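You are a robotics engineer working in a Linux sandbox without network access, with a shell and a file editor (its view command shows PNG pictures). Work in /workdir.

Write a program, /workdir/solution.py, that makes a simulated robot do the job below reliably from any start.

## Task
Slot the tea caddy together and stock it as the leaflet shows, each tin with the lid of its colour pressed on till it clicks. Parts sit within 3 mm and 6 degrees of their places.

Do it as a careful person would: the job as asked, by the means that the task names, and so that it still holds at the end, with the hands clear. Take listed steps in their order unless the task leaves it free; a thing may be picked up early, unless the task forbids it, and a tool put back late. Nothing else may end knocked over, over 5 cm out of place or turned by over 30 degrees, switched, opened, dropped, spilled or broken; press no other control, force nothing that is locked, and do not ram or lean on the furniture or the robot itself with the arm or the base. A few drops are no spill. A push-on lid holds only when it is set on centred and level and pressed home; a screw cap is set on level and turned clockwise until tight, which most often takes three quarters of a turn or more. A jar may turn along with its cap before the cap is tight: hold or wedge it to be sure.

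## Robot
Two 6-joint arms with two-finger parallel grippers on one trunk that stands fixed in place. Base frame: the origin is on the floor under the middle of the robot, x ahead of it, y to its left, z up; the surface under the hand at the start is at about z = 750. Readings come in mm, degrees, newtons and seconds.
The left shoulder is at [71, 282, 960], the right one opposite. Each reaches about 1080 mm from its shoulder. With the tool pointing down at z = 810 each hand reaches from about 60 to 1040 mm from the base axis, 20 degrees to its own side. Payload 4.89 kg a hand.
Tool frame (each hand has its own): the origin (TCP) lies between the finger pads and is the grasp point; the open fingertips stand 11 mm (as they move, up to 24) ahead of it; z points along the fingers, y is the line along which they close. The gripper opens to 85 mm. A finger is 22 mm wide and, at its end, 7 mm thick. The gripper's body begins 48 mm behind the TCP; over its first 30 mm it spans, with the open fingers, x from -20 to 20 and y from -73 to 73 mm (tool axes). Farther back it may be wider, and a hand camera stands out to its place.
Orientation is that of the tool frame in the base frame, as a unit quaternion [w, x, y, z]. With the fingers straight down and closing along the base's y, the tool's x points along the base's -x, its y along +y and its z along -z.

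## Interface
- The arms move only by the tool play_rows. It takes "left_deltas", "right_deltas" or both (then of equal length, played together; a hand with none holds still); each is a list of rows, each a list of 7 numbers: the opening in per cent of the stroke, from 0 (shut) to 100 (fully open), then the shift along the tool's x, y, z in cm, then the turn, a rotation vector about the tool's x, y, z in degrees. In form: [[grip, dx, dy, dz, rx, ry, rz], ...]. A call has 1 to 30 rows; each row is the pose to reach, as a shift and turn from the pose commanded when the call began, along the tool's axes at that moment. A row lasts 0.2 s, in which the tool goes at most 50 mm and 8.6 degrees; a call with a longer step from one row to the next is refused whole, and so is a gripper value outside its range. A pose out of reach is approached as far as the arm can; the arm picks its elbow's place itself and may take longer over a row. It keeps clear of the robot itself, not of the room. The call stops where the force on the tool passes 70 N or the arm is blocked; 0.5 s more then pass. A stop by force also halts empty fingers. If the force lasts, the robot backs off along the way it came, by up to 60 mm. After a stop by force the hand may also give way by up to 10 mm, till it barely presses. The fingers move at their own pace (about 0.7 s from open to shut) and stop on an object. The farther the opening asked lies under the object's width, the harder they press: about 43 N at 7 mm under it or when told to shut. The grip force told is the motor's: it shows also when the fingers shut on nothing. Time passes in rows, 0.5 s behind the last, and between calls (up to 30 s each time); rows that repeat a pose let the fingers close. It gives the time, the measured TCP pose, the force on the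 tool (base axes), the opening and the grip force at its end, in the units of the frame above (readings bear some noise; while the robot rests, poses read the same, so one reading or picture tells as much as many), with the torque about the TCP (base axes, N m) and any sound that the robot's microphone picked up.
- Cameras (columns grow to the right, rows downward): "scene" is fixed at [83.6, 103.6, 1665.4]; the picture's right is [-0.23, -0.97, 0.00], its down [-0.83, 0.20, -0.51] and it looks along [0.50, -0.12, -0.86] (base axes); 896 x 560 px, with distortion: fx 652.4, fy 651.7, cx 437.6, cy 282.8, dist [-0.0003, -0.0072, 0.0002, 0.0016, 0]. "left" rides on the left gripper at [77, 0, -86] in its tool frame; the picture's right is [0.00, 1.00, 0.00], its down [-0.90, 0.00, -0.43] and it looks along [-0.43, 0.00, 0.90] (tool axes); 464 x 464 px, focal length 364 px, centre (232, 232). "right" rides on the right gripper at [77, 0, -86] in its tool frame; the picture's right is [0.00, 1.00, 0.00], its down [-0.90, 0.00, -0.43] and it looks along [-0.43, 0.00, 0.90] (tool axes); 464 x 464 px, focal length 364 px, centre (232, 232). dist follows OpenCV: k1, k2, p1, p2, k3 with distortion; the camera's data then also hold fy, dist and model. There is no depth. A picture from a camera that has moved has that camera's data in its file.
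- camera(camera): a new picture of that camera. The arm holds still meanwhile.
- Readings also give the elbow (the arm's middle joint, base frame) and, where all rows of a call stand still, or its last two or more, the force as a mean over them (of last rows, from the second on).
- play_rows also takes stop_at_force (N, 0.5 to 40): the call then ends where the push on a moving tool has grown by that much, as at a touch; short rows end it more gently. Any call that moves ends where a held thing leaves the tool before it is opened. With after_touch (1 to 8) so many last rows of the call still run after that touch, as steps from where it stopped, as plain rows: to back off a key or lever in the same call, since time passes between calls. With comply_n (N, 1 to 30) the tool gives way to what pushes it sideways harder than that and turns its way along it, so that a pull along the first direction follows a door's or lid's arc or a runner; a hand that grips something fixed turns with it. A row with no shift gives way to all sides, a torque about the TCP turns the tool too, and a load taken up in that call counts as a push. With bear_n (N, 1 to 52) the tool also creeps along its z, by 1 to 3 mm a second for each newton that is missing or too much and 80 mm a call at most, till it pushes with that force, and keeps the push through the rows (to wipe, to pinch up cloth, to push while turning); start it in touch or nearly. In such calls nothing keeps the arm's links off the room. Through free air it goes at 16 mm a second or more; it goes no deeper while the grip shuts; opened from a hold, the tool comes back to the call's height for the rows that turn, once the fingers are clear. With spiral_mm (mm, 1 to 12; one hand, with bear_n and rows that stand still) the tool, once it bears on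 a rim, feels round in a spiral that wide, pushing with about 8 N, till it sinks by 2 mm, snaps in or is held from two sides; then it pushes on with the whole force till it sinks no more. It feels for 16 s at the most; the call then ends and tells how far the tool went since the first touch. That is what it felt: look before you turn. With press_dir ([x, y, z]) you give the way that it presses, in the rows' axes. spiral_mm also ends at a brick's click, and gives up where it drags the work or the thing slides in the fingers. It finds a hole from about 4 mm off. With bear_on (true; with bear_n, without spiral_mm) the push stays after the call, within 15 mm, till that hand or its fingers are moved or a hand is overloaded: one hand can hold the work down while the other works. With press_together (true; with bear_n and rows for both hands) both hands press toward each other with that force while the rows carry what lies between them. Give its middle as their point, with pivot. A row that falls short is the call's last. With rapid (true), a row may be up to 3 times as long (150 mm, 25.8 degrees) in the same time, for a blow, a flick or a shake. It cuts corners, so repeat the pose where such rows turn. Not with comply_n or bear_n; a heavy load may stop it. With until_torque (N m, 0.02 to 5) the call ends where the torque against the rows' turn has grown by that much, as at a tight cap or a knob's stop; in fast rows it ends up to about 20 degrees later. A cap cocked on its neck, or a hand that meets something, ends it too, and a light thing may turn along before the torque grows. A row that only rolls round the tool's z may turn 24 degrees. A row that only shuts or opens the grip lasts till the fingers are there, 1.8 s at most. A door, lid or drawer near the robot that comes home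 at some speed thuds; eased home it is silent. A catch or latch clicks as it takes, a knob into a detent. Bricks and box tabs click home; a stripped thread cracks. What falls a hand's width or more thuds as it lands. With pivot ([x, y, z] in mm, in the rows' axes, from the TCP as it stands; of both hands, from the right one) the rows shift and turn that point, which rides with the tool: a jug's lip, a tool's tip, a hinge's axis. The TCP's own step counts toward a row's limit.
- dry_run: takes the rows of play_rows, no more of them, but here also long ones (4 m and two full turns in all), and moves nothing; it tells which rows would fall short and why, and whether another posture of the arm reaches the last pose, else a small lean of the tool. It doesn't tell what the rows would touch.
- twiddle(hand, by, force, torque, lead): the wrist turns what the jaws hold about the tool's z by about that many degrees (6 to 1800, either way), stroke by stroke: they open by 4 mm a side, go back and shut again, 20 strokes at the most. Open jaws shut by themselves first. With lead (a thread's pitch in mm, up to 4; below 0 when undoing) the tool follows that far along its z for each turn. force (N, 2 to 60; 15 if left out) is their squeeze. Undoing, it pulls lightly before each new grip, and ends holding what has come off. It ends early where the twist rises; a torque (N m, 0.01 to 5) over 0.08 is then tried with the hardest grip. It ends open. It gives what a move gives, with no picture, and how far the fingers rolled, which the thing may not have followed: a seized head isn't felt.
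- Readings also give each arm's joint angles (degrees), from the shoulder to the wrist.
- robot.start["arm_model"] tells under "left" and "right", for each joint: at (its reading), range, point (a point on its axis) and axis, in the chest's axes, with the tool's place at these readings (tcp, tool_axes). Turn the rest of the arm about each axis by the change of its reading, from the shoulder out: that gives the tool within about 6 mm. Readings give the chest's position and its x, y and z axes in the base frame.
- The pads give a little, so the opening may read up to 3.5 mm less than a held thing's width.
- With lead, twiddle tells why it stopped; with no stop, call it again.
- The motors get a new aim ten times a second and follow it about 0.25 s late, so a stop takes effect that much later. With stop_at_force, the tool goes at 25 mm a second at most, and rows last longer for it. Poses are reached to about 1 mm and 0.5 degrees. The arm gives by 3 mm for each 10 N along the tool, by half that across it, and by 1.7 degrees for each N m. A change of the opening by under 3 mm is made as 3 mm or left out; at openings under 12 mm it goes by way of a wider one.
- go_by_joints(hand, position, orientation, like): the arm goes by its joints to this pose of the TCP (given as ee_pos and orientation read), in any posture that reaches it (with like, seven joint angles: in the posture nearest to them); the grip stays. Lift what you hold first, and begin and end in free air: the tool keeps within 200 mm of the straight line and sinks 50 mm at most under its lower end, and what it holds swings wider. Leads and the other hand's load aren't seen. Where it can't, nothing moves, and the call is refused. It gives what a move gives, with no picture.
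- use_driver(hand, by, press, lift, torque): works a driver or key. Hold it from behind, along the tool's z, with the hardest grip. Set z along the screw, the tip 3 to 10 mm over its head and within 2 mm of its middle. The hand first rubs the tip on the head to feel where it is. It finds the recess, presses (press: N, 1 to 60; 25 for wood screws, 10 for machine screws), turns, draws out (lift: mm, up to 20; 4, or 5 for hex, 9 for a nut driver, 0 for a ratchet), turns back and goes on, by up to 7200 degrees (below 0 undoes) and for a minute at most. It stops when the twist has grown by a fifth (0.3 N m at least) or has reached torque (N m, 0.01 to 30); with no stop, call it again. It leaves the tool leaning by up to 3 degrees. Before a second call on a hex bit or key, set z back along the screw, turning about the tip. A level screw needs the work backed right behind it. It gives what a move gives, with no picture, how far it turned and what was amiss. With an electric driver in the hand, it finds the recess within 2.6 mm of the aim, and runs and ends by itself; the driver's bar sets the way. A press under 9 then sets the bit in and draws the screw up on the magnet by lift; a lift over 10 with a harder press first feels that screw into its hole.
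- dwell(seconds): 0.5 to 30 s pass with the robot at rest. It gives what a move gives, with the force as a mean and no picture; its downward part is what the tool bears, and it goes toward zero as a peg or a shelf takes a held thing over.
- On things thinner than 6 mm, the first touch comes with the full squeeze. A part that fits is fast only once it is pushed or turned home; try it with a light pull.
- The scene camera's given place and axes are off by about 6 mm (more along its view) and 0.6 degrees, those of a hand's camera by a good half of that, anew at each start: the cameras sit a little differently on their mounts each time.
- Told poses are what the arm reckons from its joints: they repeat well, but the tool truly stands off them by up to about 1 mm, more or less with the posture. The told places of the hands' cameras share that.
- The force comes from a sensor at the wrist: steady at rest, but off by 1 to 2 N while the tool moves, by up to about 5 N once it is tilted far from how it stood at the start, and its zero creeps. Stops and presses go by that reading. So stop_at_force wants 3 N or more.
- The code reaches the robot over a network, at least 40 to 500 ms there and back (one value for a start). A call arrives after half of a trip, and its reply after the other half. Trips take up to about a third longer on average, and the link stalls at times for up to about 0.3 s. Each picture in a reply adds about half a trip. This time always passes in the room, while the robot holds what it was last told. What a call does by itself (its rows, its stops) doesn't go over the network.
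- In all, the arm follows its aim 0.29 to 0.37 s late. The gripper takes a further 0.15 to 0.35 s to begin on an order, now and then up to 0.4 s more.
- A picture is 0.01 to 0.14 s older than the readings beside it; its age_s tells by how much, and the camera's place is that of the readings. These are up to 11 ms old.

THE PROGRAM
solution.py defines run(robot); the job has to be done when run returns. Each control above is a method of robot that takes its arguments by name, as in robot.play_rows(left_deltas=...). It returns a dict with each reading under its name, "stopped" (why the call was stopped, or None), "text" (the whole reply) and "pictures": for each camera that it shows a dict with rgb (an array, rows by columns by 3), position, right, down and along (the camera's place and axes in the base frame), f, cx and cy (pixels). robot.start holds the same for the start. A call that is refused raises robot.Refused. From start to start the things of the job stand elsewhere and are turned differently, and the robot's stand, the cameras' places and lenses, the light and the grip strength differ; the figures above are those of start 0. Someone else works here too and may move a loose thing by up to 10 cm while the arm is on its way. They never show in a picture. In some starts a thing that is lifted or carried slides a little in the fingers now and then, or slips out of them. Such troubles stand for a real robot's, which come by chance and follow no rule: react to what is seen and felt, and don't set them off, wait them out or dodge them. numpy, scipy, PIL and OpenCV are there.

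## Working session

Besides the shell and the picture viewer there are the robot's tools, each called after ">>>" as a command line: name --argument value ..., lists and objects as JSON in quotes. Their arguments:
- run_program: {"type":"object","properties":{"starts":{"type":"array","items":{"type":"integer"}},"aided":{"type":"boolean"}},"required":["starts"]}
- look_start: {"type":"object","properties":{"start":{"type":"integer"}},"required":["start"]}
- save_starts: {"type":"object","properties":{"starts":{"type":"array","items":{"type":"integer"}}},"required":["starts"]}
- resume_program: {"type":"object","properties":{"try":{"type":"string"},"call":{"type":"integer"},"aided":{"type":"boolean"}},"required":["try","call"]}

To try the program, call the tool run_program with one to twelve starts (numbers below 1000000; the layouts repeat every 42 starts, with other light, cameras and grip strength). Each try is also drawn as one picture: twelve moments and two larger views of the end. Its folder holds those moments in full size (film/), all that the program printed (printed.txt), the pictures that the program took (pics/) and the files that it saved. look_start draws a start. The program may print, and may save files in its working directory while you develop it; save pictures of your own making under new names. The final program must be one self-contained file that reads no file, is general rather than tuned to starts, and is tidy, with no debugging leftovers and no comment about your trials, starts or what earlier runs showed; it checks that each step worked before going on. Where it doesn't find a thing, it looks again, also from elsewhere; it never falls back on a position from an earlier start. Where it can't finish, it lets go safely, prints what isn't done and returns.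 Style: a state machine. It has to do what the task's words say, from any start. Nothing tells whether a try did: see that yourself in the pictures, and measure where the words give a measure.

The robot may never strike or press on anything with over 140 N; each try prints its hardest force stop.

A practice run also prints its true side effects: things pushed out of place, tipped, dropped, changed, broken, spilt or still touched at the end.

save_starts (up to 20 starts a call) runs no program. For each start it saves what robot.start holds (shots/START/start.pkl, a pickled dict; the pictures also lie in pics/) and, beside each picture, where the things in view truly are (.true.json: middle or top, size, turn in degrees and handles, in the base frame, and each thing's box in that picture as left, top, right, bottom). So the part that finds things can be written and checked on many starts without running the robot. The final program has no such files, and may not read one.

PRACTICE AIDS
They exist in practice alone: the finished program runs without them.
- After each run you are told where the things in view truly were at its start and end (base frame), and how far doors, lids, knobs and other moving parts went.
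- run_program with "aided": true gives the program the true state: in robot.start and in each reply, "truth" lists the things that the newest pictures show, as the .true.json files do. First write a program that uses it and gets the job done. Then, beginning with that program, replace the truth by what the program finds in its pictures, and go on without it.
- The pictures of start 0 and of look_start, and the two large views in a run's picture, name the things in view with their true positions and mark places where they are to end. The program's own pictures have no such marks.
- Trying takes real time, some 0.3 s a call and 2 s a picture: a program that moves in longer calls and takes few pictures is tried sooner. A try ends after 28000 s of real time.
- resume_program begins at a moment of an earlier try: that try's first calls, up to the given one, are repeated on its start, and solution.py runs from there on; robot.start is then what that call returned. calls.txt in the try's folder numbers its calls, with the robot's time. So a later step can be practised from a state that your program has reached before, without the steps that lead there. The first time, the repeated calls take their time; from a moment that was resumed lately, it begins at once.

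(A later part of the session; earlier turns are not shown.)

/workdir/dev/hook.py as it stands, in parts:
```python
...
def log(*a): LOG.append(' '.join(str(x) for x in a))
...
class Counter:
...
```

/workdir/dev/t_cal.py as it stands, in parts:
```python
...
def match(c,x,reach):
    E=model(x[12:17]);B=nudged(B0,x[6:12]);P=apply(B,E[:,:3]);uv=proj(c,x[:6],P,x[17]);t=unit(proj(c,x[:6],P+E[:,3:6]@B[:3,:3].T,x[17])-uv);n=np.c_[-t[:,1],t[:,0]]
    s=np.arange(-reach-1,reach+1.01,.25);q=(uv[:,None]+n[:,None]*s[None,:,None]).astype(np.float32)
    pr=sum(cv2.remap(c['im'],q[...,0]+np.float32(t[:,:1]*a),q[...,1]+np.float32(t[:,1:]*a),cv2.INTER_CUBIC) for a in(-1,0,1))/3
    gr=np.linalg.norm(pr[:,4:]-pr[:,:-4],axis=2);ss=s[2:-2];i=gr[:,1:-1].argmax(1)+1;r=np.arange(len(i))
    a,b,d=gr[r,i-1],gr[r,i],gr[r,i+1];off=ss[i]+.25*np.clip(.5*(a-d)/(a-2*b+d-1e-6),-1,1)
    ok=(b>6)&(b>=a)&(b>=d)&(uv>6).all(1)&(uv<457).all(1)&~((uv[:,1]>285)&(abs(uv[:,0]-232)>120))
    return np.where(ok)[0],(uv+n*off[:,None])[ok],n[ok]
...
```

View /workdir/dev/o.png

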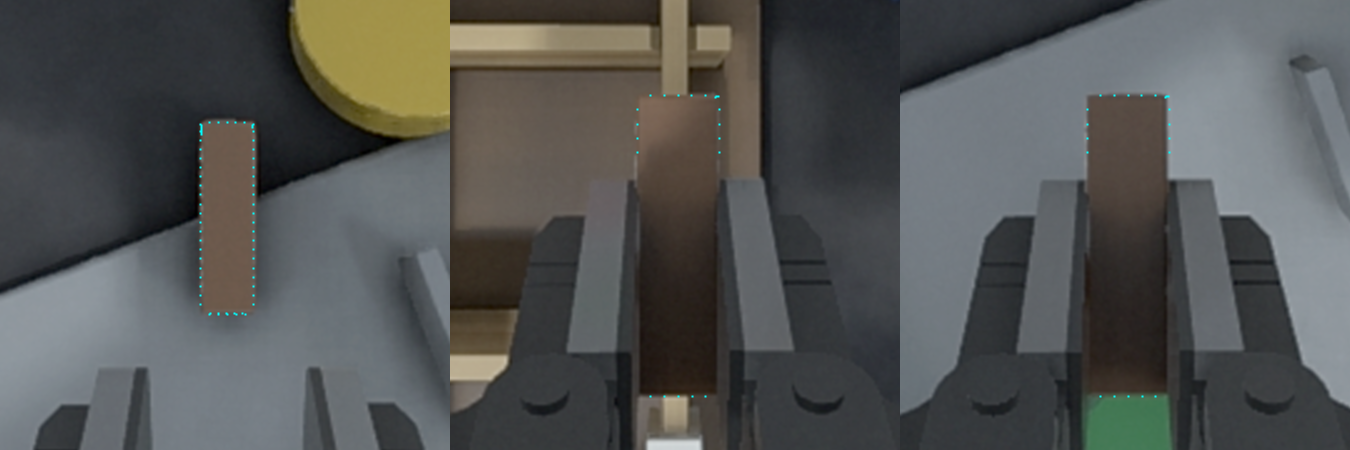

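```bash
cd /workdir/dev; cat > t71.py <<'E'
import glob,re,numpy as np,collections
n=collections.Counter()
for d in sorted(glob.glob('/workdir/runs/0[23]*_start*')):
    if int(d.split('/')[-1][:3])<21: continue
    try: L=open(d+'/log.txt').read().split('\n')
    except: continue
    cur=lean='';k=0
    for i,l in enumerate(L):
        if l.startswith('sight'): cur=l[6:l.index(' call')];k=0
        m=re.match(r'   plan (\w+) (\w+) .* lean (\d+)',l)
        if m: lean=m[1][0]+m[2][0]+m[3]
        if l.startswith('   fit_held'):
            k+=1;n[cur.split()[-1]]+=1
            if k>3: continue
            v=None if 'NONE' in l else eval(l[12:])
            if v is None or np.hypot(*v[:2])>2.5 or abs(v[2])>3:
                nx=[x for x in L[i+1:i+9] if x.startswith('   feel') or x.startswith('   error')]
                print(d.split('/')[-1].replace('_start','/'),cur,lean,v,'|',*[re.sub(r' \[[^\]]*\]$','',x.strip()).replace(' True','') for x in nx[:3]])
print(n)
E
python t71.py
```

```text
Traceback (most recent call last):
  File "/workdir/dev/t71.py", line 13, in <module>
    k+=1;n[cur.split()[-1]]+=1
           ~~~~~~~~~~~^^^^
IndexError: list index out of range
```

```bash
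cd /workdir/dev; sed -i "s/cur=lean=''/cur=lean='?'/" t71.py; python t71.py | cut -c1-140
```

```text
023/9 ? ? [-2.9, -1.2, -1.3] | feel 6 3.7 error [2.4, 0.0, 0.0] False
024/2 yellow tin lf42 [-1.1, 1.3, 4.9] | feel 6 1.9 error [5.7, 0.0, 0.0] False
024/3 white name clip lf0 None | feel 6 1.8
024/3 white name clip lS27 [0.7, -0.9, 4.8] | feel 6 2.2
024/3 red tin lS38 [2.1, -1.4, 0.2] | feel 6 2.7
025/4 white name clip lS45 [-2.7, 0.4, 14.8] | feel 6 0.3
025/6 white name clip lf0 None | feel 6 0.6 feel 25 0.7 error [0.3, 0.0, 0.0]
026/21 red tin lf0 [0.0, 2.7, -0.3] | feel 6 0.8 error [1.9, 2.9, 0.3] False
026/21 red tin lf0 [-0.5, 3.4, -0.0] | feel 6 0.6 error [0.8, -0.0, 0.0]
026/24 green tin lf0 [-1.0, 2.4, -0.1] | feel 6 0.4 error [0.7, 0.0, 0.0]
026/25 short wall lf0 [-0.5, -3.2, -3.2] | feel 6 3.2 feel 18 3.1 error [0.0, -0.0, 0.0]
026/30 brown name clip lf0 None | feel 6 0.3 feel 25 0.3 error [0.7, -0.0, 0.1]
026/30 red tin lf0 [-0.4, 3.3, -0.6] | feel 6 0.7 error [1.4, 0.3, 1.7]
026/31 red tin lf0 [-0.0, 2.8, -0.5] | feel 6 3.6 error [0.4, 0.0, 0.0]
026/50 red tin lf0 [-0.6, 2.7, -0.3] | feel 6 0.5 error [1.7, 3.3, 0.3] False
026/50 red tin lf0 [-0.4, 3.0, -0.6] | feel 6 2.7 error [1.2, 0.0, 0.0]
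027/20 short wall lS43 None | feel 7 14.7 feel 7 11.3 feel 7 10.6
027/20 short wall lS43 None | feel 7 13.5 feel 6 6.4
032/84 white name clip lS46 [-0.9, 4.6, 8.1] | feel 6 -0.2
032/84 white pot lf15 [1.5, 3.4, -0.1] | feel 6 0.5 error [0.6, 0.0, 0.0]
032/84 brown pot lf28 [1.6, 7.3, 1.7] | feel 6 -1.1 error [2.2, -0.0, 0.0] False
032/85 brown name clip lf28 [9.2, 1.8, 6.2] | feel 7 19.0 feel 7 19.0
032/85 brown name clip lf28 [13.9, -9.5, 5.1] | feel 7 19.0 feel 7 19.0
032/85 brown name clip lf28 None | feel 7 19.0 feel 7 19.0 feel 7 18.7
032/86 blue name clip lf20 [-0.1, 0.3, 3.9] | feel 6 -0.1 feel 25 -1.0 error [1.0, 0.0, 0.0]
032/87 white name clip lS27 [0.6, -1.0, 4.0] | feel 6 5.1
032/87 white name clip lS45 [1.5, -2.2, 4.0] | feel 6 0.5
032/87 blue name clip rS38 [3.1, 2.6, -3.0] | feel 6 1.1
032/88 white name clip lS45 [-0.1, 0.5, 3.4] | feel 6 -0.1
Counter({'clip': 598, 'wall': 355, 'tin': 108, 'pot': 98, 'lid': 96, '?': 7})
```

```bash
cd /workdir && wc -l src/*.py && cat src/z_job.py
```

```text
    90 src/a_head.py
   117 src/b_solid.py
   285 src/c_arm.py
   286 src/d_view.py
   100 src/e_parts.py
    88 src/f_find.py
   211 src/g_stock.py
   331 src/h_cell.py
   243 src/i_plan.py
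   549 src/z_job.py
  2300 total

# ---------------------------------------------------------------- the job

# Where on the table the hand's camera looks, and along which line of sight: at first, and if something is still missing.
SURVEY = [(400, 70, (0.1, 0, -1)), (610, 80, (0.4, 0, -1)), (570, 300, (0.4, 0.1, -1)), (440, 260, (0, 0, -1)),
          (540, 430, (0.35, 0.45, -1)), (380, 500, (0, 0.7, -1)), (200, 400, (0, 0.1, -1)), (200, 400, (0.5, 0.2, -1))]
SECOND_SURVEY = [(100, 300, (0, 0, -1)), (200, 100, (0, 0, -1)), (360, 60, (0, 0.5, -1)), (520, 50, (0, 0.4, -1)),
                 (650, 50, (0.2, 0.3, -1)), (650, 200, (0.2, -0.4, -1)), (650, 380, (0.2, 0, -1)), (500, 200, (-0.3, 0, -1)),
                 (600, 540, (0.2, 0.2, -1)), (400, 420, (0, 0, -1)), (400, 560, (-0.2, 0.8, -1))]
MOST_SETBACKS, MOST_TRIES = 25, 12
HEIGHT_TOLERANCE, TURN_TOLERANCE = 2.3, 4.5
# How far beside its place a part may be left: at first, and at the most if it is hard to set right.
LEAST_LEEWAY, MOST_LEEWAY = 1.7, 2.8


class Step:
    """One part of the leaflet: a thing and its place on the base; of a lid, also the tin that it closes."""

    def __init__(self, thing, base, place, tin=None):
        self.thing, self.base, self.place, self.tin = thing, base, place, tin
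        self.done = self.clicked = self.checked = False
        self.tries = self.presses = 0
        self.leeway = LEAST_LEEWAY

    @property
    def goal(self):
        return self.base.T @ self.place

    @property
    def unpressed(self):
        return self.tin is not None and not self.clicked

    @property
    def aim(self):
        """Where the thing is brought: to its goal, but a loose lid to just where its tin stands."""
        return shifted(self.goal, (self.tin.T - self.goal)[:3, 3] * (1, 1, 0)) if self.unpressed else self.goal

    def error(self, T):
        """How far the middle of the thing at T is beside and above its goal, and by what angle it is turned."""
        shape, offset = self.thing.shape, inv(self.goal) @ T
        x, y, z = apply(offset, shape.solids[0].T[:3, 3]) - shape.solids[0].T[:3, 3]
        yaw = 0.0 if shape.solids[0].cylinder else wrap(heading(offset[:3, 0]), 180)
        return np.hypot(x, y), z, np.hypot(angle_between(offset[:3, 2], Z), yaw)

    def sits(self, T, leeway=None):
        beside, above, angle = self.error(T)
        return beside < (leeway or self.leeway) and abs(above) < HEIGHT_TOLERANCE and angle < TURN_TOLERANCE

    def wants_sliding(self):
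        return self.thing.shape not in RACK_WALLS and not self.unpressed and self.sits(self.thing.T, leeway=9)

    def wants_pressing(self):
        beside, above, angle = self.error(self.thing.T)
        proud = self.unpressed or above > HEIGHT_TOLERANCE or angle > TURN_TOLERANCE
        return self.thing.shape in (CLIP, LID) and self.presses < 3 and proud and beside < 3 and -3 < above < 9 and angle < 12


class Job:
    """The state machine: each state is a method that returns the next one."""

    def __init__(self, robot):
        self.cell = Cell(robot)
        self.arm = self.cell.left
        self.views, self.rounds, self.steps = [], [], []
        self.step = self.thing = self.plan = self.target = self.origin = None
        self.final, self.relocated, self.misses, self.setbacks, self.trouble = False, False, 0, 0, None

    def advance(self, state):
        try:
            return state()
        except (Trouble, ValueError, self.cell.robot.Refused) as trouble:
            self.trouble = trouble
            self.setbacks += 8 if isinstance(trouble, Lost) else 1
            return self.recover if self.setbacks <= MOST_SETBACKS else self.finish

    # Getting to know the table

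    def find_caddy(self):
        cell, arm = self.cell, self.cell.left
        below = arm.shoulder * (1, 0.4, 0) + (400, 0, TABLE_Z)
        hint = locate_base(View(cell.robot.camera(camera="scene")["pictures"]["scene"]))
        places = ([] if hint is None else [hint[:3, 3]]) + [below + (0, y, 0) for y in (0, -200, 200, 400)]
        for place in places:
            views = [cell.look(arm, place, 480, toward=-Z)]
            base = locate_base(views[0])
            if base is None:
                continue
            views.append(cell.look(arm, apply(base, (-40, -20, 0)), 480, toward=-Z, unlike=views, spread=15))
            base, _ = refine(GROOVED_BASE, base, views, ON_TABLE, reaches=(6, 3, 2))
            table = locate_table(base, views)
            if table is not None:
                cell.base.T, cell.table.T, self.views = base, table, views
                cell.unexplored = [STOCK_AREA.moved(table), LEAFLET_AREA.moved(table)]
                return self.calibrate
        raise Trouble("the base is not to be seen")

    def calibrate(self):
        self.views += self.cell.calibrate(self.cell.left)
        self.rounds = [SURVEY, SECOND_SURVEY]
        return self.survey

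    def survey(self):
        cell, table = self.cell, self.cell.table.T
        if not self.rounds:
            raise Trouble(self.trouble)
        for u, v, toward in self.rounds.pop(0):
            try:
                self.views.append(cell.look(cell.left, apply(table, (u, v, 20)), 370, toward=table[:3, :3] @ toward))
            except NoWay:
                continue
        return self.find_stock if self.steps else self.map_fixtures

    def map_fixtures(self):
        cell, views = self.cell, self.views
        known = cell.base.solids
        table, _ = refine(TABLE, cell.table.T, views, (5, 5, 0.5, 0, 0, 1), known, (4, 2))
        found = []
        for shape, start, span in ((FULL_RACK, RACK_ON_TABLE, 60), (TRAY, TRAY_ON_TABLE, 40), (LEAFLET, LEAFLET_ON_TABLE, 70)):
            T, support = locate_fixture(shape, table @ start, views, known, span)
            if support < 0.3:
                self.trouble = "the rack, the tray or the leaflet is not to be seen"
                return self.survey
            known += shape.at(T)
            found.append(T)
        height = (found[0][2, 3] + cell.base.T[2, 3]) / 2
        for thing, T in zip((cell.table, cell.rack, cell.tray, cell.leaflet), [table] + found):
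            thing.T = flat((*T[:2, 3], height), heading(T[:3, 0]))
        cell.parts = [Thing(WALL_NAMES[shape], shape, cell.rack.T @ rack_slot(i), "wood") for i, shape in enumerate(RACK_WALLS)]
        cell.balance(cell.left, views)
        return self.list_steps

    def list_steps(self):
        cell = self.cell
        cell.leaflet.T, teas, sundries = read_leaflet(cell.leaflet.T, self.views, cell.hiders([cell.leaflet]))
        if teas is None or sundries is None:
            self.trouble = "the leaflet cannot be read"
            return self.survey
        walls = cell.parts[::-1]
        tins = [Thing(f"{colour} tin", TIN, colour=colour) for colour in teas]
        lids = [Thing(f"{colour} lid", LID, colour=colour) for colour in teas]
        pots = [Thing(f"{colour} pot", POT, colour=colour) for colour in sundries]
        clips = [Thing(f"{colour} name clip", CLIP, colour=colour) for colour in sundries]
        cell.parts += lids + tins + pots + clips

        def row(things, y, z, under=(None,) * 3):
            return [Step(thing, cell.base, flat((x, y, z)), tin) for thing, x, tin in zip(things, (-PITCH, 0, PITCH), under)]

        self.steps = ([Step(wall, cell.base, place) for wall, (_, place) in zip(walls, WALL_PLACES)]
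                      + row(clips, -PITCH, WALL_TOP - CLIP_DEPTH) + row(tins, PITCH / 2, BASE_TOP)
                      + row(lids, PITCH / 2, BASE_TOP + LID_SEAT, tins) + row(pots, -PITCH / 2, BASE_TOP))
        return self.find_stock

    def find_stock(self):
        """Looks in the views for all parts whose place is not known, and takes a closer look at doubtful ones."""
        cell = self.cell
        for thing in [part for part in cell.parts if part.T is None]:
            for looks in range(4):
                thing.T, merit = cell.find(thing, self.views)
                if merit > SURE or merit < 0.25 or looks == 3:
                    break
                self.views.append(cell.inspect(cell.left, thing, self.views[-1:]))
                thing.T = None
            thing.T, thing.seen = thing.T if merit > (SURE if self.rounds else SEEN) else None, True
        if self.rounds and any(part.T is None for part in cell.parts):
            return self.survey
        cell.unexplored = []
        return self.next_step if cell.right.calibrated or self.step else self.calibrate_right

    def calibrate_right(self):
        """Calibrates the right hand while the base is still bare; where that fails, the left one works alone."""
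        cell, arm = self.cell, self.cell.right
        for _ in range(2):
            try:
                cell.balance(arm, [cell.look(arm, apply(cell.tray.T, -50 * X), 370, without=cell.parts)])
                cell.calibrate(arm)
                break
            except Trouble:
                cell.relocate(cell.left, cell.base)
        return self.next_step

    def lose(self, thing):
        """Starts a search for a part that is not where it was thought to be: round that place, then all over the table."""
        cell = self.cell
        self.trouble, self.setbacks = f"the {thing.name} is not to be found", self.setbacks + (1 if thing.T is not None else 8)
        self.views, self.rounds = [], [SURVEY, SECOND_SURVEY]
        if thing.T is not None:
            thing.lost_at = thing.middle
            u, v, _ = apply(inv(cell.table.T), thing.lost_at)
            self.rounds.insert(0, [(u, v, (0, 0, -1)), (u - 40, v + 50, (0.4, -0.2, -1)), (u + 40, v - 50, (0.2, 0.4, -1))])
        thing.T, cell.unexplored = None, [STOCK_AREA.moved(cell.table.T)]
        return self.survey if self.setbacks <= MOST_SETBACKS else self.finish

    def bear_out(self, thing):
        """Looks closely at a part, twice if need be, and notes its pose. Returns whether it is there."""
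        cell, self.views = self.cell, []
        for _ in range(2):
            self.views.append(cell.inspect(cell.left, thing, self.views))
            for carrier in (cell.base, cell.rack):
                if thing in cell.riders(carrier) and cell.has_moved(cell.left, carrier, self.views):
                    self.views = [cell.inspect(cell.left, thing)]
            T, merit = cell.fit(thing, self.views)
            if merit > CLEAR or merit < 0.25:
                break
        there = merit > (SEEN if thing.seen else SURE)
        if there:
            thing.T, thing.seen = T, True
        return there

    # Carrying out a step

    def next_step(self):
        self.step = next((step for step in self.steps if not step.done), None)
        if self.step is None:
            return self.review
        self.thing = self.step.thing
        return self.sight if self.thing.T is not None else self.lose(self.thing)

    def sight(self):
        """Makes sure of the thing and of its neighbours."""
        cell, thing, step = self.cell, self.thing, self.step
        if not self.bear_out(thing):
            return self.lose(thing)
        if thing is step.thing and not step.checked and (step.sits(thing.T) or step.wants_pressing()):
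            self.final = True
            return self.check
        if thing.shape in (CLIP, LID, POT):
            self.orient(thing)
        views, placed = self.views, [step.thing for step in self.steps if step.done]
        near = [part for part in cell.things([thing] + placed)
                if part in cell.parts and np.linalg.norm(part.middle - thing.middle) < 180]
        for part in cell.amiss(near, views):
            if not self.bear_out(part):
                return self.lose(part)
        self.views = views
        return self.choose

    def orient(self, thing):
        """Makes the pose of a clip, a lid or a pot tell which of its ends is the open one."""
        cell = self.cell
        if abs(thing.T[2, 2]) < 0.8:
            self.views.append(cell.inspect(cell.left, thing, self.views))
            thing.T, _ = cell.fit(thing, self.views)
        thing.T = right_way_up(thing.shape, thing.T, self.views, cell.hiders([thing]))

    def choose(self):
        """Plans the next move: to the goal, else with a wall that is alike, else to a handier place, else of a neighbour."""
        cell, thing, step = self.cell, self.thing, self.step
        planner, wanted = Planner(cell, thing), thing is step.thing
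        step.tries += 1
        if step.tries > MOST_TRIES:
            return self.finish
        self.plan = planner.plan(KINDS[thing.shape].grasps, [step.aim]) if wanted else None
        self.final = self.plan is not None
        if wanted and not self.final and self.swap_walls():
            return self.next_step
        self.plan = self.plan or planner.stopover(step.aim if wanted else None)
        if self.plan:
            self.arm, thing.T = self.plan.arm, thing.T @ self.plan.turn
            self.head_for(self.plan.target)
            return self.pick
        if thing.shape in RACK_WALLS and 0.3 < abs(thing.T[2, 2]) < 0.95 and planner.shove():
            return self.shove
        placed = [step.thing for step in self.steps if step.done]
        others = [part for part in cell.things([thing] + placed) if part in cell.parts]
        others.sort(key=lambda part: part.solids[0].distance(thing.middle))
        for count in range(1, 4):
            for chosen in itertools.combinations(others[:5], count):
                if Planner(cell, thing, chosen).stopover():
                    self.thing = next((other for other in chosen if Planner(cell, other).stopover()), chosen[0])
                    return self.sight
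        raise Trouble(f"the {thing.name} cannot be got at")

    def swap_walls(self):
        """Lets a wall of the same kind that is easy to get at do for the step's own. Returns whether there is one."""
        step, wall = self.step, self.step.thing
        if wall.shape not in RACK_WALLS or nearest(apply(step.aim, wall.shape.skin), wall.solids).min() < 20:
            return False
        for later in self.steps:
            alike = later.thing.shape is wall.shape and later.thing is not wall and later.thing.T is not None
            if alike and not later.done and Planner(self.cell, later.thing).plan(KINDS[wall.shape].grasps, [step.aim]):
                step.thing, later.thing = later.thing, wall
                return True
        return False

    def shove(self):
        """Frees an end of a wall that leans on another one."""
        self.arm, start, way = Planner(self.cell, self.thing).shove()
        arm, goal = self.arm, shifted(start, (RUN_UP + SHOVE) * way)
        self.reach(shifted(start, APPROACH * Z), 0)
        if not arm.feel(start, goal, force=10, step=4.5):
            self.thing.T = shifted(self.thing.T, SHOVE * way)
        arm.move(shifted(arm.aim, APPROACH * Z - 5 * way), step=20)
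        return self.sight

    def head_for(self, target):
        self.target = inv(self.step.aim) @ target if self.final else target

    @property
    def destination(self):
        return self.step.aim @ self.target if self.final else self.target

    def reach(self, goal, grip=None):
        try:
            self.cell.go(self.arm, goal, grip)
        except NoWay:
            self.arm.bar(goal)
            raise

    def pick(self):
        cell, arm, thing, grasp = self.cell, self.arm, self.thing, self.plan.grasp
        twist, thing.seen = grasp.twist, False
        self.reach(thing.T @ twist @ grasp.tool @ pose(-APPROACH * Z), self.plan.opening)
        view = arm.picture()
        T, merit = cell.fit_level(thing, thing.T, [view])
        if merit < SEEN or np.linalg.norm(apply(T, thing.shape.solids[0].T[:3, 3]) - thing.middle) > 5:
            raise Trouble(f"the {thing.name} is no longer where it was")
        thing.T, _ = cell.fit(thing, self.views + [view])
        if arm is cell.right:
            thing.T, _ = cell.fit_level(thing, thing.T, [view])
        tool = thing.T @ twist @ grasp.tool
        if arm.feel(tool @ pose(-50 * Z), tool, force=8, step=4.5) and apart(arm.tool, tool)[0] > 3.5:
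            raise Trouble(f"a finger met something beside the {thing.name}")
        arm.set_grip(0)
        if not arm.holds(grasp.width, grasp.slack):
            arm.set_grip(min(max(self.plan.opening, arm.opening + RELEASE_PLAY), STROKE))
            raise Trouble(f"the fingers missed the {thing.name}")
        thing.T = thing.T @ twist
        thing.in_hand, thing.width, arm.load = inv(arm.aim) @ thing.T, grasp.width, thing
        self.origin, self.misses, self.relocated, self.step.checked = thing.T, 0, False, False
        if self.final and self.step.wants_sliding():
            return self.slide
        arm.move(shifted(arm.aim, headroom(thing, thing.T) * Z), step=20)
        return self.carry

    def slide(self):
        """Shifts a part that is down in the caddy already to the middle of its place."""
        self.arm.feel(shifted(self.arm.aim, (self.destination - self.thing.T)[:3, 3] * (1, 1, 0)), force=10, step=1.5)
        return self.release

    def carry(self):
        """Brings the thing over its destination and looks at both from there."""
        cell, arm, thing, step = self.cell, self.arm, self.thing, self.step
        self.reach(shifted(self.destination, headroom(thing, self.destination) * Z) @ inv(thing.in_hand))
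        view, before = arm.picture(), thing.in_hand
        in_hand = cell.fit_held(thing, view)
        thing.in_hand = before if in_hand is None else in_hand
        if self.final and not cell.follow(cell.base, [view]) and not self.relocated:
            self.relocated = True
            cell.relocate(arm, cell.base)
            return self.replan
        if self.final and step.unpressed:
            T, merit = cell.fit_level(step.tin, step.tin.T, [view])
            if merit > SURE:
                step.tin.T = between(step.tin.T, T, 0.6)
        gap, angle = apart(before, thing.in_hand)
        return self.replan if gap > 5 or angle > 4 else self.insert

    def replan(self):
        """Checks that the destination can still be reached with the thing as it is held now."""
        arm, thing = self.arm, self.thing
        cost, target = Planner(self.cell, thing).place(arm, thing.in_hand, thing.width, [self.destination], arm.aim)
        if self.final and (cost == np.inf or self.misses > 2):
            return self.put_back
        if cost < np.inf:
            self.head_for(target)
        return self.carry

    def put_back(self):
        """Gives up the destination for now and chooses a place where the thing can be let go."""
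        arm, thing = self.arm, self.thing
        planner = Planner(self.cell, thing)
        cost, target = planner.place(arm, thing.in_hand, thing.width, [self.origin], arm.aim)
        if cost == np.inf or apart(self.origin, self.destination)[0] < 1:
            places = [T for T in planner.resting_places() if apart(T, self.destination)[0] > 20]
            cost, target = planner.place(arm, thing.in_hand, thing.width, places or [self.origin], arm.aim)
        self.final, self.target, self.misses = False, target if cost < np.inf else self.origin, 0
        return self.carry

    def insert(self):
        """Lowers the thing until it touches, works it in if it has caught on an edge, and pushes it home."""
        arm, thing, kind = self.arm, self.thing, KINDS[self.thing.shape]
        seat = self.destination @ inv(thing.in_hand)
        fitted = thing.shape in RACK_WALLS or self.final and kind.push > 0
        engaged = kind.engaged if self.final else 10.5 if fitted else 14
        arm.heard.clear()

        def caught():
            """Lowers on, slowly at the last. Returns whether the thing has stopped short of its seat."""
            if not (arm.aim[2, 3] > seat[2, 3] + 7 and arm.feel(lifted(arm.aim, seat[2, 3] + 6), force=7, step=4.5)):
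                arm.feel(lifted(arm.aim, seat[2, 3] - 9), force=6, step=1.5)
            return arm.tool[2, 3] - seat[2, 3] > engaged and not arm.heard_click()

        if not (self.final and thing.shape is SHORT_WALL and self.tip_in()):
            arm.move(shifted(seat, (kind.entry + 25) * Z), step=20)
        for gropes in itertools.count():
            if not caught():
                break
            if gropes == 2 * fitted:
                self.misses, self.relocated = self.misses + 1, False
                arm.move(lifted(arm.aim, max(seat[2, 3] + headroom(thing, self.destination), arm.aim[2, 3] + 20)), step=20)
                return self.carry if self.misses < 2 else self.put_back
            arm.grope(3.5)
        if self.final and kind.push:
            arm.feel(shifted(arm.aim, -(3 + 0.4 * kind.push) * Z), force=kind.push, step=1.5)
        return self.release

    def tip_in(self):
        """Sets one end of a wall into its groove and slides it up to the groove's end, so that the other end fits too."""
        arm, wall = self.arm, self.thing

        def by_end(end):
            return lambda along, up, angle: self.destination @ nudged(end, (along, 0, up, 0, angle, 0)) @ inv(end) @ inv(wall.in_hand)

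        ways = [by_end(flat((0, 0, 0), yaw) @ pose(wall.shape.solids[0].half[0] * X)) for yaw in TWO_WAYS]
        tipped = max(ways, key=lambda way: arm.arm_clearance(way(0, 4, 3), self.cell.room())[0])
        arm.move(tipped(-2.5, 30, 3), step=20)
        if arm.feel(tipped(-2.5, 4.5, 3), force=8, step=3):
            return False
        arm.feel(tipped(1.3, 4.5, 3), force=8, step=1.5)
        return not arm.feel(tipped(1.3, 4, 1.5), tipped(1.3, 3, 0), force=8, step=1.5)

    def release(self):
        arm, thing = self.arm, self.thing
        if self.final and self.step.tin is not None:
            self.step.clicked |= arm.heard_click()
        thing.T = shifted(self.destination, ((arm.tool @ thing.in_hand) - self.destination)[:3, 3] * (1, 1, 0))
        thing.in_hand, arm.load = None, None
        arm.set_grip(jaws(thing.width, RELEASE_PLAY))
        arm.move(shifted(arm.aim, headroom(thing, thing.T) * Z), step=20)
        return self.check

    def check(self):
        """Looks at what has been set down; a step is done only when its part is seen to sit in its place."""
        cell, thing, step = self.cell, self.thing, self.step
        if not self.final:
            return self.next_step if thing is step.thing or self.bear_out(thing) else self.lose(thing)
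        views, step.checked = [], True
        for _ in range(2):
            views.append(cell.inspect(self.arm, thing, views))
            if cell.has_moved(self.arm, cell.base, views):
                views = [cell.inspect(self.arm, thing)]
            T, merit = self.measure(step, views)
            if merit > SURE and step.sits(T):
                break
        if merit < SEEN:
            return self.lose(thing)
        thing.T, thing.seen = step.goal if thing.shape in RACK_WALLS and step.sits(T) else T, True
        if step.clicked:
            step.tin.T = shifted(step.tin.T, (T - step.tin.T)[:3, 3] * (1, 1, 0))
        if step.wants_pressing():
            return self.press
        step.done = step.sits(T) and not step.unpressed
        if step.done:
            cell.left.barred, cell.right.barred = [], []
        else:
            self.trouble, step.leeway = f"the {thing.name} does not sit in its place", min(step.leeway + 0.3, MOST_LEEWAY)
        return self.next_step

    def measure(self, step, views):
        """The pose of a part in the caddy and its merit: right down in its seat, unless another pose fits clearly better."""
        home = self.cell.fit_level(step.thing, step.aim, views, KINDS[step.thing.shape].play)
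        free = self.cell.fit(step.thing, views)
        return free if free[1] > home[1] + 0.1 else home

    def press(self):
        """Presses a part home with the shut fingertips. A lid that stays silent under a second press has clicked before."""
        cell, arm, thing, step = self.cell, self.arm, self.thing, self.step
        step.presses += 1
        planner, top = Planner(cell, thing), 2 * thing.shape.solids[0].half[2]
        level = pose(thing.T[:3, 3], step.goal[:3, :3])
        for grasp in from_above(0, (top,), LEANS):
            cost, T = planner.place(arm, inv(grasp.tool), 0, [level], arm.aim)
            if cost < np.inf:
                tool = T @ grasp.tool
                self.reach(shifted(tool, 40 * Z), 0)
                arm.heard.clear()
                arm.move(shifted(tool, 10 * Z), step=20)
                arm.feel(shifted(tool, -25 * Z), force=30 + 3 * step.presses, step=1.5)
                step.clicked |= step.tin is not None and (arm.heard_click() or step.presses > 1)
                arm.move(shifted(tool, 50 * Z), step=20)
                break
        return self.check

    # Setbacks and the end

    def recover(self):
        """After a setback: sees what the hand still holds, backs off, and takes the step up again."""
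        cell, arm, thing = self.cell, self.arm, self.arm.load
        arm.play([arm.aim] * 3)
        if thing is not None and arm.opening > 2:
            thing.width = arm.opening
            arm.feel(shifted(arm.aim, max(TABLE_Z + 110 - (arm.aim @ thing.in_hand)[2, 3], 5) * Z), force=25, step=4.5)
            self.misses += 1
            return self.replan if self.misses < 3 else self.put_back
        if thing is not None:
            thing.T, thing.in_hand, arm.load = arm.tool @ thing.in_hand, None, None
        if arm.aim[2, 3] < TABLE_Z + 140:
            arm.feel(arm.aim @ pose(-50 * Z), force=25, step=4.5)
        if thing is None:
            return self.next_step if self.steps else self.find_caddy
        below = [T for T in (self.destination, self.origin) if np.linalg.norm((T - thing.T)[:2, 3]) < 15]
        if not below:
            return self.lose(thing)
        thing.T = below[0]
        return self.sight

    def review(self):
        """Looks the stocked caddy over once more; a part that seems amiss is checked again."""
        cell, views = self.cell, []
        for x, y, toward in ((0, -45, (0, 0.45, -1)), (0, 20, (0.2, 0, -1))):
            views.append(cell.look(cell.left, apply(cell.base.T, (x, y, 70)), 270, toward=cell.base.T[:3, :3] @ toward,
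                                   without=cell.parts))
        if cell.has_moved(cell.left, cell.base, views):
            raise Trouble("the base has been moved")
        for step in self.steps:
            if step.thing.shape in (CLIP, LID, POT) and step.tries < MOST_TRIES:
                (T, merit), step.leeway = self.measure(step, views), MOST_LEEWAY
                if merit < SEEN or not step.sits(T):
                    step.done, step.tries = False, step.tries + 4
                    self.step, self.thing, self.arm, self.final = step, step.thing, cell.left, True
                    return self.check
        return self.finish

    def finish(self):
        """Lets go of what is still held, takes the hands clear and says what is not done."""
        cell = self.cell
        for arm in cell.arms:
            try:
                if arm.load is not None:
                    arm.load.T, arm.load.in_hand, arm.load = None, None, None
                    arm.feel(lifted(arm.aim, TABLE_Z), force=6, step=4.5)
                    arm.set_grip(arm.opening + 2 * JAW_PLAY)
                    arm.move(shifted(arm.aim, 120 * Z), step=20)
                if cell.table.T is not None and not arm.parked:
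                    cell.park(arm)
            except (Trouble, cell.robot.Refused) as trouble:
                print(f"The {arm.hand} hand could not be taken clear: {trouble}.")
        undone = [step.thing.name for step in self.steps if not step.done]
        if undone or not self.steps:
            print(f"Not done: {', '.join(undone) or 'the whole job'} ({self.trouble}).")
        else:
            print("The caddy is put together and stocked.")


def run(robot):
    job = Job(robot)
    state = job.find_caddy
    while state:
        state = job.advance(state)
```

```bash
cd /workdir && cat src/h_cell.py
```

```text
# ---------------------------------------------------------------- the robot among its things

SLIDING = (5, 5, 8)


def upright(T):
    return T[2, 2] > 0.8


class Thing:
    """A part or a fixture: what it is, where it was last seen and, while it is held, how it sits in the hand."""

    def __init__(self, name, shape, T=None, colour=None):
        self.name, self.shape, self.T, self.colour = name, shape, T, colour
        self.in_hand, self.width, self.lost_at, self.seen = None, None, None, True

    @property
    def solids(self):
        return [] if self.T is None else self.shape.at(self.T)

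    @property
    def middle(self):
        return self.solids[0].T[:3, 3]

    def lies_under(self, point):
        return self.solids[0].distance(point * (1, 1, 0) + self.middle[2] * Z) < 0.1


class Cell:
    """Both arms and all that is known of the room round them."""

    def __init__(self, robot):
        self.robot, self.readings = robot, dict(robot.start)
        self.arms = [Arm(robot, hand, self.readings) for hand in HANDS]
        self.left, self.right = self.arms
        self.table = Thing("table", TABLE)
        self.base = Thing("base", BASE)
        self.tray = Thing("tray", TRAY)
        self.rack = Thing("rack", RACK)
        self.leaflet = Thing("leaflet", LEAFLET)
        self.parts = []
        self.unexplored = [box((260, -1500, 0), (1800, 1500, TABLE_Z + 220))]

    def things(self, without=()):
        everything = [self.table, self.base, self.tray, self.rack, self.leaflet] + self.parts
        return [t for t in everything if t.T is not None and t.in_hand is None and t not in without]

    def hiders(self, without=()):
        return [solid for thing in self.things((self.table, *without)) for solid in thing.solids]

    def other(self, arm):
        return self.right if arm is self.left else self.left

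    def room(self, without=()):
        """All that stands still and must not be touched."""
        wall = [] if self.table.T is None else [ROOM_WALL.moved(self.table.T)]
        return ROBOT_BODY + wall + self.unexplored + [solid for thing in self.things(without) for solid in thing.solids]

    def go(self, arm, goal, grip=None):
        """Takes a free way to goal, parking the other arm first, and elsewhere if it is still in the way."""
        other, room = self.other(arm), self.room()

        def way_past(T):
            return arm.route(goal, room + other.solids(T)) if arm.keeps_off(goal, other.solids(T), -ARM_MARGIN / 2) else None

        if self.table.T is not None and not other.parked:
            self.park(other)
        way = way_past(other.aim)
        if way is None and self.table.T is not None and arm.route(goal, room):
            self.park(other, lambda T: arm.keeps_off(goal, other.solids(T), 20) and way_past(T))
            way = way_past(other.aim)
        if way is None:
            raise NoWay(f"the {arm.hand} arm finds no free way")
        arm.parked = False
        arm.move(*way, grip=grip)

    def park(self, arm, suits=lambda T: True):
        """Draws an arm back to its own side."""
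        room = self.room()
        for goal in arm.perches():
            way = arm.keeps_off(goal, room, 15) and suits(goal) and arm.route(goal, room + self.other(arm).solids())
            if way:
                arm.move(*way)
                break
        arm.parked = True

    def vantages(self, arm, target, distance, without=(), leans=(-25, -10, 5, 20, 35), unlike=(), spread=30.0,
                 toward=None, size=15.0):
        """Tool poses, the handiest first, from which the hand's camera has the target in clear sight.

        The line of sight differs by about spread from those of the views in unlike and is near the direction toward."""
        mount = nudged(CAMERA_MOUNT, arm.mount)
        poses, costs = [], []
        for yaw, lean, scale, aside in itertools.product(range(0, 360, 15), leans, (1.0, 1.25), (0, 14)):
            axes = hand_down(yaw, lean)
            sight = axes @ turn(Y * aside) @ mount[:3, 2]
            T = pose(target - sight * distance * scale - axes @ mount[:3, 3], axes)
            gap, angle = apart(arm.aim, T)
            cost = gap / 200 + angle / 45 + 8 * (scale - 1) + aside / 20 + abs(lean) / 60
            cost += sum(max(0, spread - angle_between(sight, target - view.eye)) / 3 for view in unlike)
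            costs.append(cost + (0 if toward is None else angle_between(sight, toward) / 3))
            poses.append(T)
        poses, costs = np.array(poses), np.array(costs)
        other, hiders = self.other(arm), self.hiders(without)
        room = self.room() + (other.solids() if other.parked else [] if self.table.T is None else other.solids(next(other.perches())))
        spare = arm.arm_clearance(poses, room)
        marks = target + size * np.array([X, -X, Y, -Y, 0 * Z])
        for i in np.flatnonzero(spare > 0):
            eye = apply(poses[i], mount[:3, 3])
            costs[i] += 12 * np.any([solid.hides(eye, marks) for solid in hiders] + [marks[:, 0] > np.inf], 0).mean()
        for i in costs.argsort():
            if spare[i] > 0 and arm.keeps_off(poses[i], room):
                yield poses[i]

    def look(self, arm, target, distance, **options):
        """A view of the target from this hand's camera."""
        for T in itertools.islice(self.vantages(arm, np.asarray(target, float), distance, **options), 12):
            try:
                self.go(arm, T)
                in_the_way = distance > 350 and arm.load is None and arm.opening < 50
                if in_the_way and arm.hand_clearance(T, hand_points(STROKE), self.room())[0] > 15:
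                    arm.set_grip(STROKE)
                return arm.picture()
            except NoWay:
                continue
        raise NoWay(f"the {arm.hand} hand finds no place to look from")

    def calibrate(self, arm):
        """Fits the camera's mount, and the base's pose with it, to views of the base from several sides."""
        views = []
        for bearing, slant, x, y in ((0, 0, 90, 0), (0, 0, -90, 0), (-90, 30, 60, 0), (0, 30, 0, 60), (90, 30, -60, 0),
                                     (180, 30, 0, -60)):
            toward = self.base.T[:3, :3] @ turn(Z * bearing) @ turn(-Y * slant) @ -Z
            views.append(self.look(arm, apply(self.base.T, (x, y, BASE_TOP)), 300, without=[self.base], toward=toward,
                                   leans=(-25, 5)))
        first = arm is self.left
        slack, hiders, fits = (8, 8, 3, 0.1, 0.1, 3) if first else (2, 2, 1.5, 0.1, 0.1, 0.2), self.hiders([self.base]), []
        for depth in (0, -6, 6):
            arm.mount = np.r_[0, 0, depth, 0, 0, 0.0]
            T, outline_support = refine(BASE, self.base.T, views, slack, hiders, (12, 8, 5, 3, 2, 1.5), arm)
            _, support = refine(GROOVED_BASE, T, views, np.zeros(6), hiders, (1.5,))
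            fits.append((T, (support + outline_support) / 2, arm.mount))
        T, support, arm.mount = max(fits, key=merit_of)
        gap, angle = apart(T, self.base.T)
        if support < 0.55 or not first and (gap > 5 or angle > 0.8):
            arm.mount = np.zeros(6)
            raise Trouble(f"the {arm.hand} camera does not bear out the base")
        if first:
            self.base.T = T
        else:
            shift = self.base.T[:3, 3] - T[:3, 3]
            arm.shift, arm.aim = arm.shift + shift, shifted(arm.aim, shift)
        arm.calibrated = True
        return views

    def balance(self, arm, views):
        """Notes how warm the tray's grey looks to this hand's camera."""
        x, y = np.meshgrid(np.arange(-122, 123, 5.0), np.arange(-112, 138, 5.0))
        points, samples = apply(self.tray.T, np.stack([x, y, TRAY_TOP + 0 * x], -1).reshape(-1, 3)), []
        for view in views:
            uv = view.project(points[view.sees(points, self.hiders([self.tray]))])
            samples += list(lookup(view.warmth, uv)[lookup(view.hsv, uv)[:, 1] < 0.2])
        if len(samples) < 100:
            raise Trouble(f"the {arm.hand} camera does not show the tray")
        arm.grey = float(np.median(samples))

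    def platforms(self):
        return [thing.solids[0] for thing in (self.tray, self.base, self.rack)]

    def woodwork(self):
        return [solid for thing in self.things() if thing is self.base or thing.shape in RACK_WALLS for solid in thing.solids]

    def riders(self, carrier):
        """The parts that stand on or in the base or the rack."""
        return [part for part in self.things() if part in self.parts and carrier.lies_under(part.middle)]

    def walled(self, carrier):
        """The shape of the base or the rack together with the walls that stand in it, and all that may hide them."""
        walls = [part for part in self.riders(carrier) if part.shape in RACK_WALLS and part.seen and upright(part.T)]
        parts = [(carrier.shape, np.eye(4))] + [(wall.shape, inv(carrier.T) @ wall.T) for wall in walls]
        return joined(parts, 4), self.hiders([carrier] + walls)

    def shift(self, carrier, T):
        """Notes a new pose of the base or the rack; what stands on it goes along."""
        for part in self.riders(carrier):
            part.T = T @ inv(carrier.T) @ part.T
        carrier.T = T

    def follow(self, carrier, views):
        """Notes just where the views show the base or the rack. Returns False if they show that it is not there."""
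        shape, hiders = self.walled(carrier)
        if sum(len(shape.edges(carrier.T, view, hiders)[0]) for view in views) < 40:
            return True
        T, support = refine(shape, carrier.T, views, (1, 1, 0, 0, 0, 0.4), hiders, (4, 2.5, 1.5))
        if support > SURE:
            self.shift(carrier, T)
        return support > 0.55

    def relocate(self, arm, carrier):
        """Finds the base or the rack again after it has been moved."""
        shape, hiders = self.walled(carrier)
        if carrier is self.base and len(shape.solids) == 1:
            shape = GROOVED_BASE
        self.unexplored = [drum(260, 0, 130).moved(carrier.T)]
        views = []
        for _ in range(3):
            views.append(self.look(arm, carrier.middle, 440, without=[carrier], unlike=views, spread=20, toward=-Z))
        coarse = sweep(shape, carrier.T, views[:2], hiders, x=(114, 6), y=(114, 6), rz=(30, 2.5))
        fine = sweep(shape, coarse, views, hiders, x=(6, 1.5), y=(6, 1.5), rz=(2.4, 0.6))
        T, support = max((refine(shape, start, views, (5, 5, 0, 0, 0, 2), hiders, (4, 3, 2, 1.5))
                          for start in (carrier.T, coarse, fine)), key=merit_of)
        self.unexplored = []
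        if support < SEEN:
            raise Lost(f"the {carrier.name} is not to be found")
        self.shift(carrier, T)

    def has_moved(self, arm, carrier, views):
        """Keeps up with the base or the rack. Returns whether it had to be found in a new place."""
        before = carrier.T
        if self.follow(carrier, views):
            return False
        self.relocate(arm, carrier)
        return max(apart(before, carrier.T)) > 2

    def fit_from(self, thing, T, views, play=None):
        return fit_loose(thing.shape, thing.colour, T, views, self.hiders([thing]), play, expected=thing.T is not None)

    def fit(self, thing, views):
        """The pose of a thing near where it is thought to be, and how well the views bear it out."""
        found = self.fit_from(thing, thing.T, views)
        if found[1] < CLEAR:
            T = sweep(thing.shape, thing.T, views, self.hiders([thing]), x=(6, 1.5), y=(6, 1.5), z=(4.5, 1.5))
            found = max(found, self.fit_from(thing, T, views), key=merit_of)
        return self.grounded(thing, *found, views)

    def fit_level(self, thing, T, views, play=SLIDING):
        """Like fit, for a thing that has the height and the tilt of T and so much play round it."""
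        found = self.fit_from(thing, T, views, play)
        if found[1] < CLEAR:
            T = sweep(thing.shape, T, views, self.hiders([thing]), flat(T[:3, 3], heading(T[:3, 0])),
                      x=(1.5 * play[0], 1.5), y=(1.5 * play[1], 1.5))
            found = max(found, self.fit_from(thing, T, views, play), key=merit_of)
        return found

    def grounded(self, thing, T, merit, views):
        """The pose and merit of a loose thing, made to rest flat on the table or the tray if the views allow that."""
        up = T[:3, np.abs(T[2, :3]).argmax()]
        up = unit(Z - T[2, 2] * T[:3, 2]) if thing.shape.solids[0].cylinder and abs(T[2, 2]) < 0.5 else up * np.sign(up[2])
        level = pose(T[:3, 3], turn(unit(np.cross(up, Z)) * angle_between(up, Z)) @ T[:3, :3])
        rest = resting(thing.shape, level, self.platforms())[0]
        slotted = thing.shape in RACK_WALLS and upright(T)
        if slotted or apart(rest, level)[1] > 0.1 or abs(rest[2, 3] - level[2, 3]) > 5 or up[2] < 0.98:
            return T, merit
        found = self.fit_from(thing, rest, views, SLIDING)
        return found if found[1] > merit - 0.08 else (T, merit)

    def fit_held(self, thing, view):
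        """How the thing sits in the fingers now, as it may have slid in them; None if the view does not show it."""
        view.held, start, pads = [], view.tool @ thing.in_hand, view.tool @ pose(12 * Z)
        slack = (1.5, 1, 1.5, 1, 1.5, 0.3)
        T, support = refine(thing.shape, start, [view], slack, reaches=(5, 3, 2), about=pads)
        if support < 0.8:
            slid = sweep(thing.shape, start, [view], about=pads, x=(14, 1), z=(14, 1), ry=(20, 2))
            slid, better = refine(thing.shape, slid, [view], slack, reaches=(4, 3, 2), about=pads)
            if better > support + 0.12:
                T, support = slid, better
        view.held = thing.shape.at(T)
        slide = inv(pads) @ T @ inv(start) @ pads
        step = np.r_[slide[:3, 3], turn_of(slide)] * (1, 0, 1, 0, 1, 0)
        return inv(view.tool) @ stepped(start, step, pads) if support > SEEN else None

    def find(self, thing, views):
        """The likeliest pose of a part whose place is not known, and its merit."""
        wall, hiders = thing.shape in RACK_WALLS, self.hiders([self.tray])
        found = self.find_slotted(thing, views) if wall else self.find_standing(thing, views)
        if found[1] < CLEAR and thing.lost_at is not None and thing.shape is not CLIP:
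            found = max(found, find_fallen(thing.shape, thing.colour, thing.lost_at, views, self.table.T, self.platforms(),
                                           hiders, self.woodwork() * wall), key=merit_of)
        if found[0] is None:
            return found
        return self.grounded(thing, *found, nearest_views(views, found[0][:3, 3] + 20 * Z, 5, hiders))

    def find_standing(self, thing, views):
        def search(*searched):
            return find_loose(thing.shape, thing.colour, views, self.table.T, self.platforms(), self.tray.solids[1:],
                              self.hiders(searched))

        found = search(self.tray)
        if found[1] < SEEN and thing.lost_at is not None:
            T, merit = search(self.tray, self.base, self.rack)
            found = (T, merit) if merit > SURE else found
        return found

    def find_slotted(self, wall, views):
        slots = [self.rack.T @ rack_slot(i) for i in range(len(RACK_WALLS))]
        slots += [self.base.T @ place for shape, place in WALL_PLACES if shape is wall.shape]
        found = [(None, 0.0)]
        for slot in slots:
            if nearest(slot[:3, 3] + 20 * Z, self.woodwork()) > 8:
                T = sweep(wall.shape, slot, views, self.hiders(), x=(40, 2), rx=(8, 2))
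                found.append(fit_apart(wall.shape, wall.colour, T, views, self.hiders(), self.woodwork()))
        return max(found, key=merit_of)

    def amiss(self, parts, views):
        """Those of the parts whose places the views show without them."""
        def missing(part):
            hiders, skin = self.hiders([part]), apply(part.T, part.shape.skin)
            showing = [view for view in views if view.sees(skin, hiders).mean() > 0.6]
            return showing and colour_share(part.shape, part.T, part.colour, showing, hiders, True) < 0.2

        return [part for part in parts if missing(part)]

    def inspect(self, arm, thing, unlike=()):
        """A close and slanted view of a thing: of a flat one from the side of a face, of a lying one from an end."""
        solid = thing.solids[0]
        across = solid.T[:3, 1] if upright(solid.T) else solid.T[:3, 2]
        eye = unlike[-1].eye if unlike else arm.shoulder
        across = across * np.sign(across @ (thing.middle - eye)) * (-1 if unlike else 1)
        if not solid.cylinder and upright(solid.T):
            toward = 0.5 * across - Z
        else:
            toward = 0.9 * across - Z if abs(solid.T[2, 2]) < 0.8 else None
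        for scale in (1.0, 1.5):
            try:
                return self.look(arm, thing.middle + 0.5 * solid.half[2] * Z, scale * (190 + solid.half.max()), without=[thing],
                                 toward=toward, unlike=unlike, size=0.6 * min(solid.half[0], 25))
            except NoWay:
                continue
        raise NoWay(f"the {thing.name} cannot be looked at")
```

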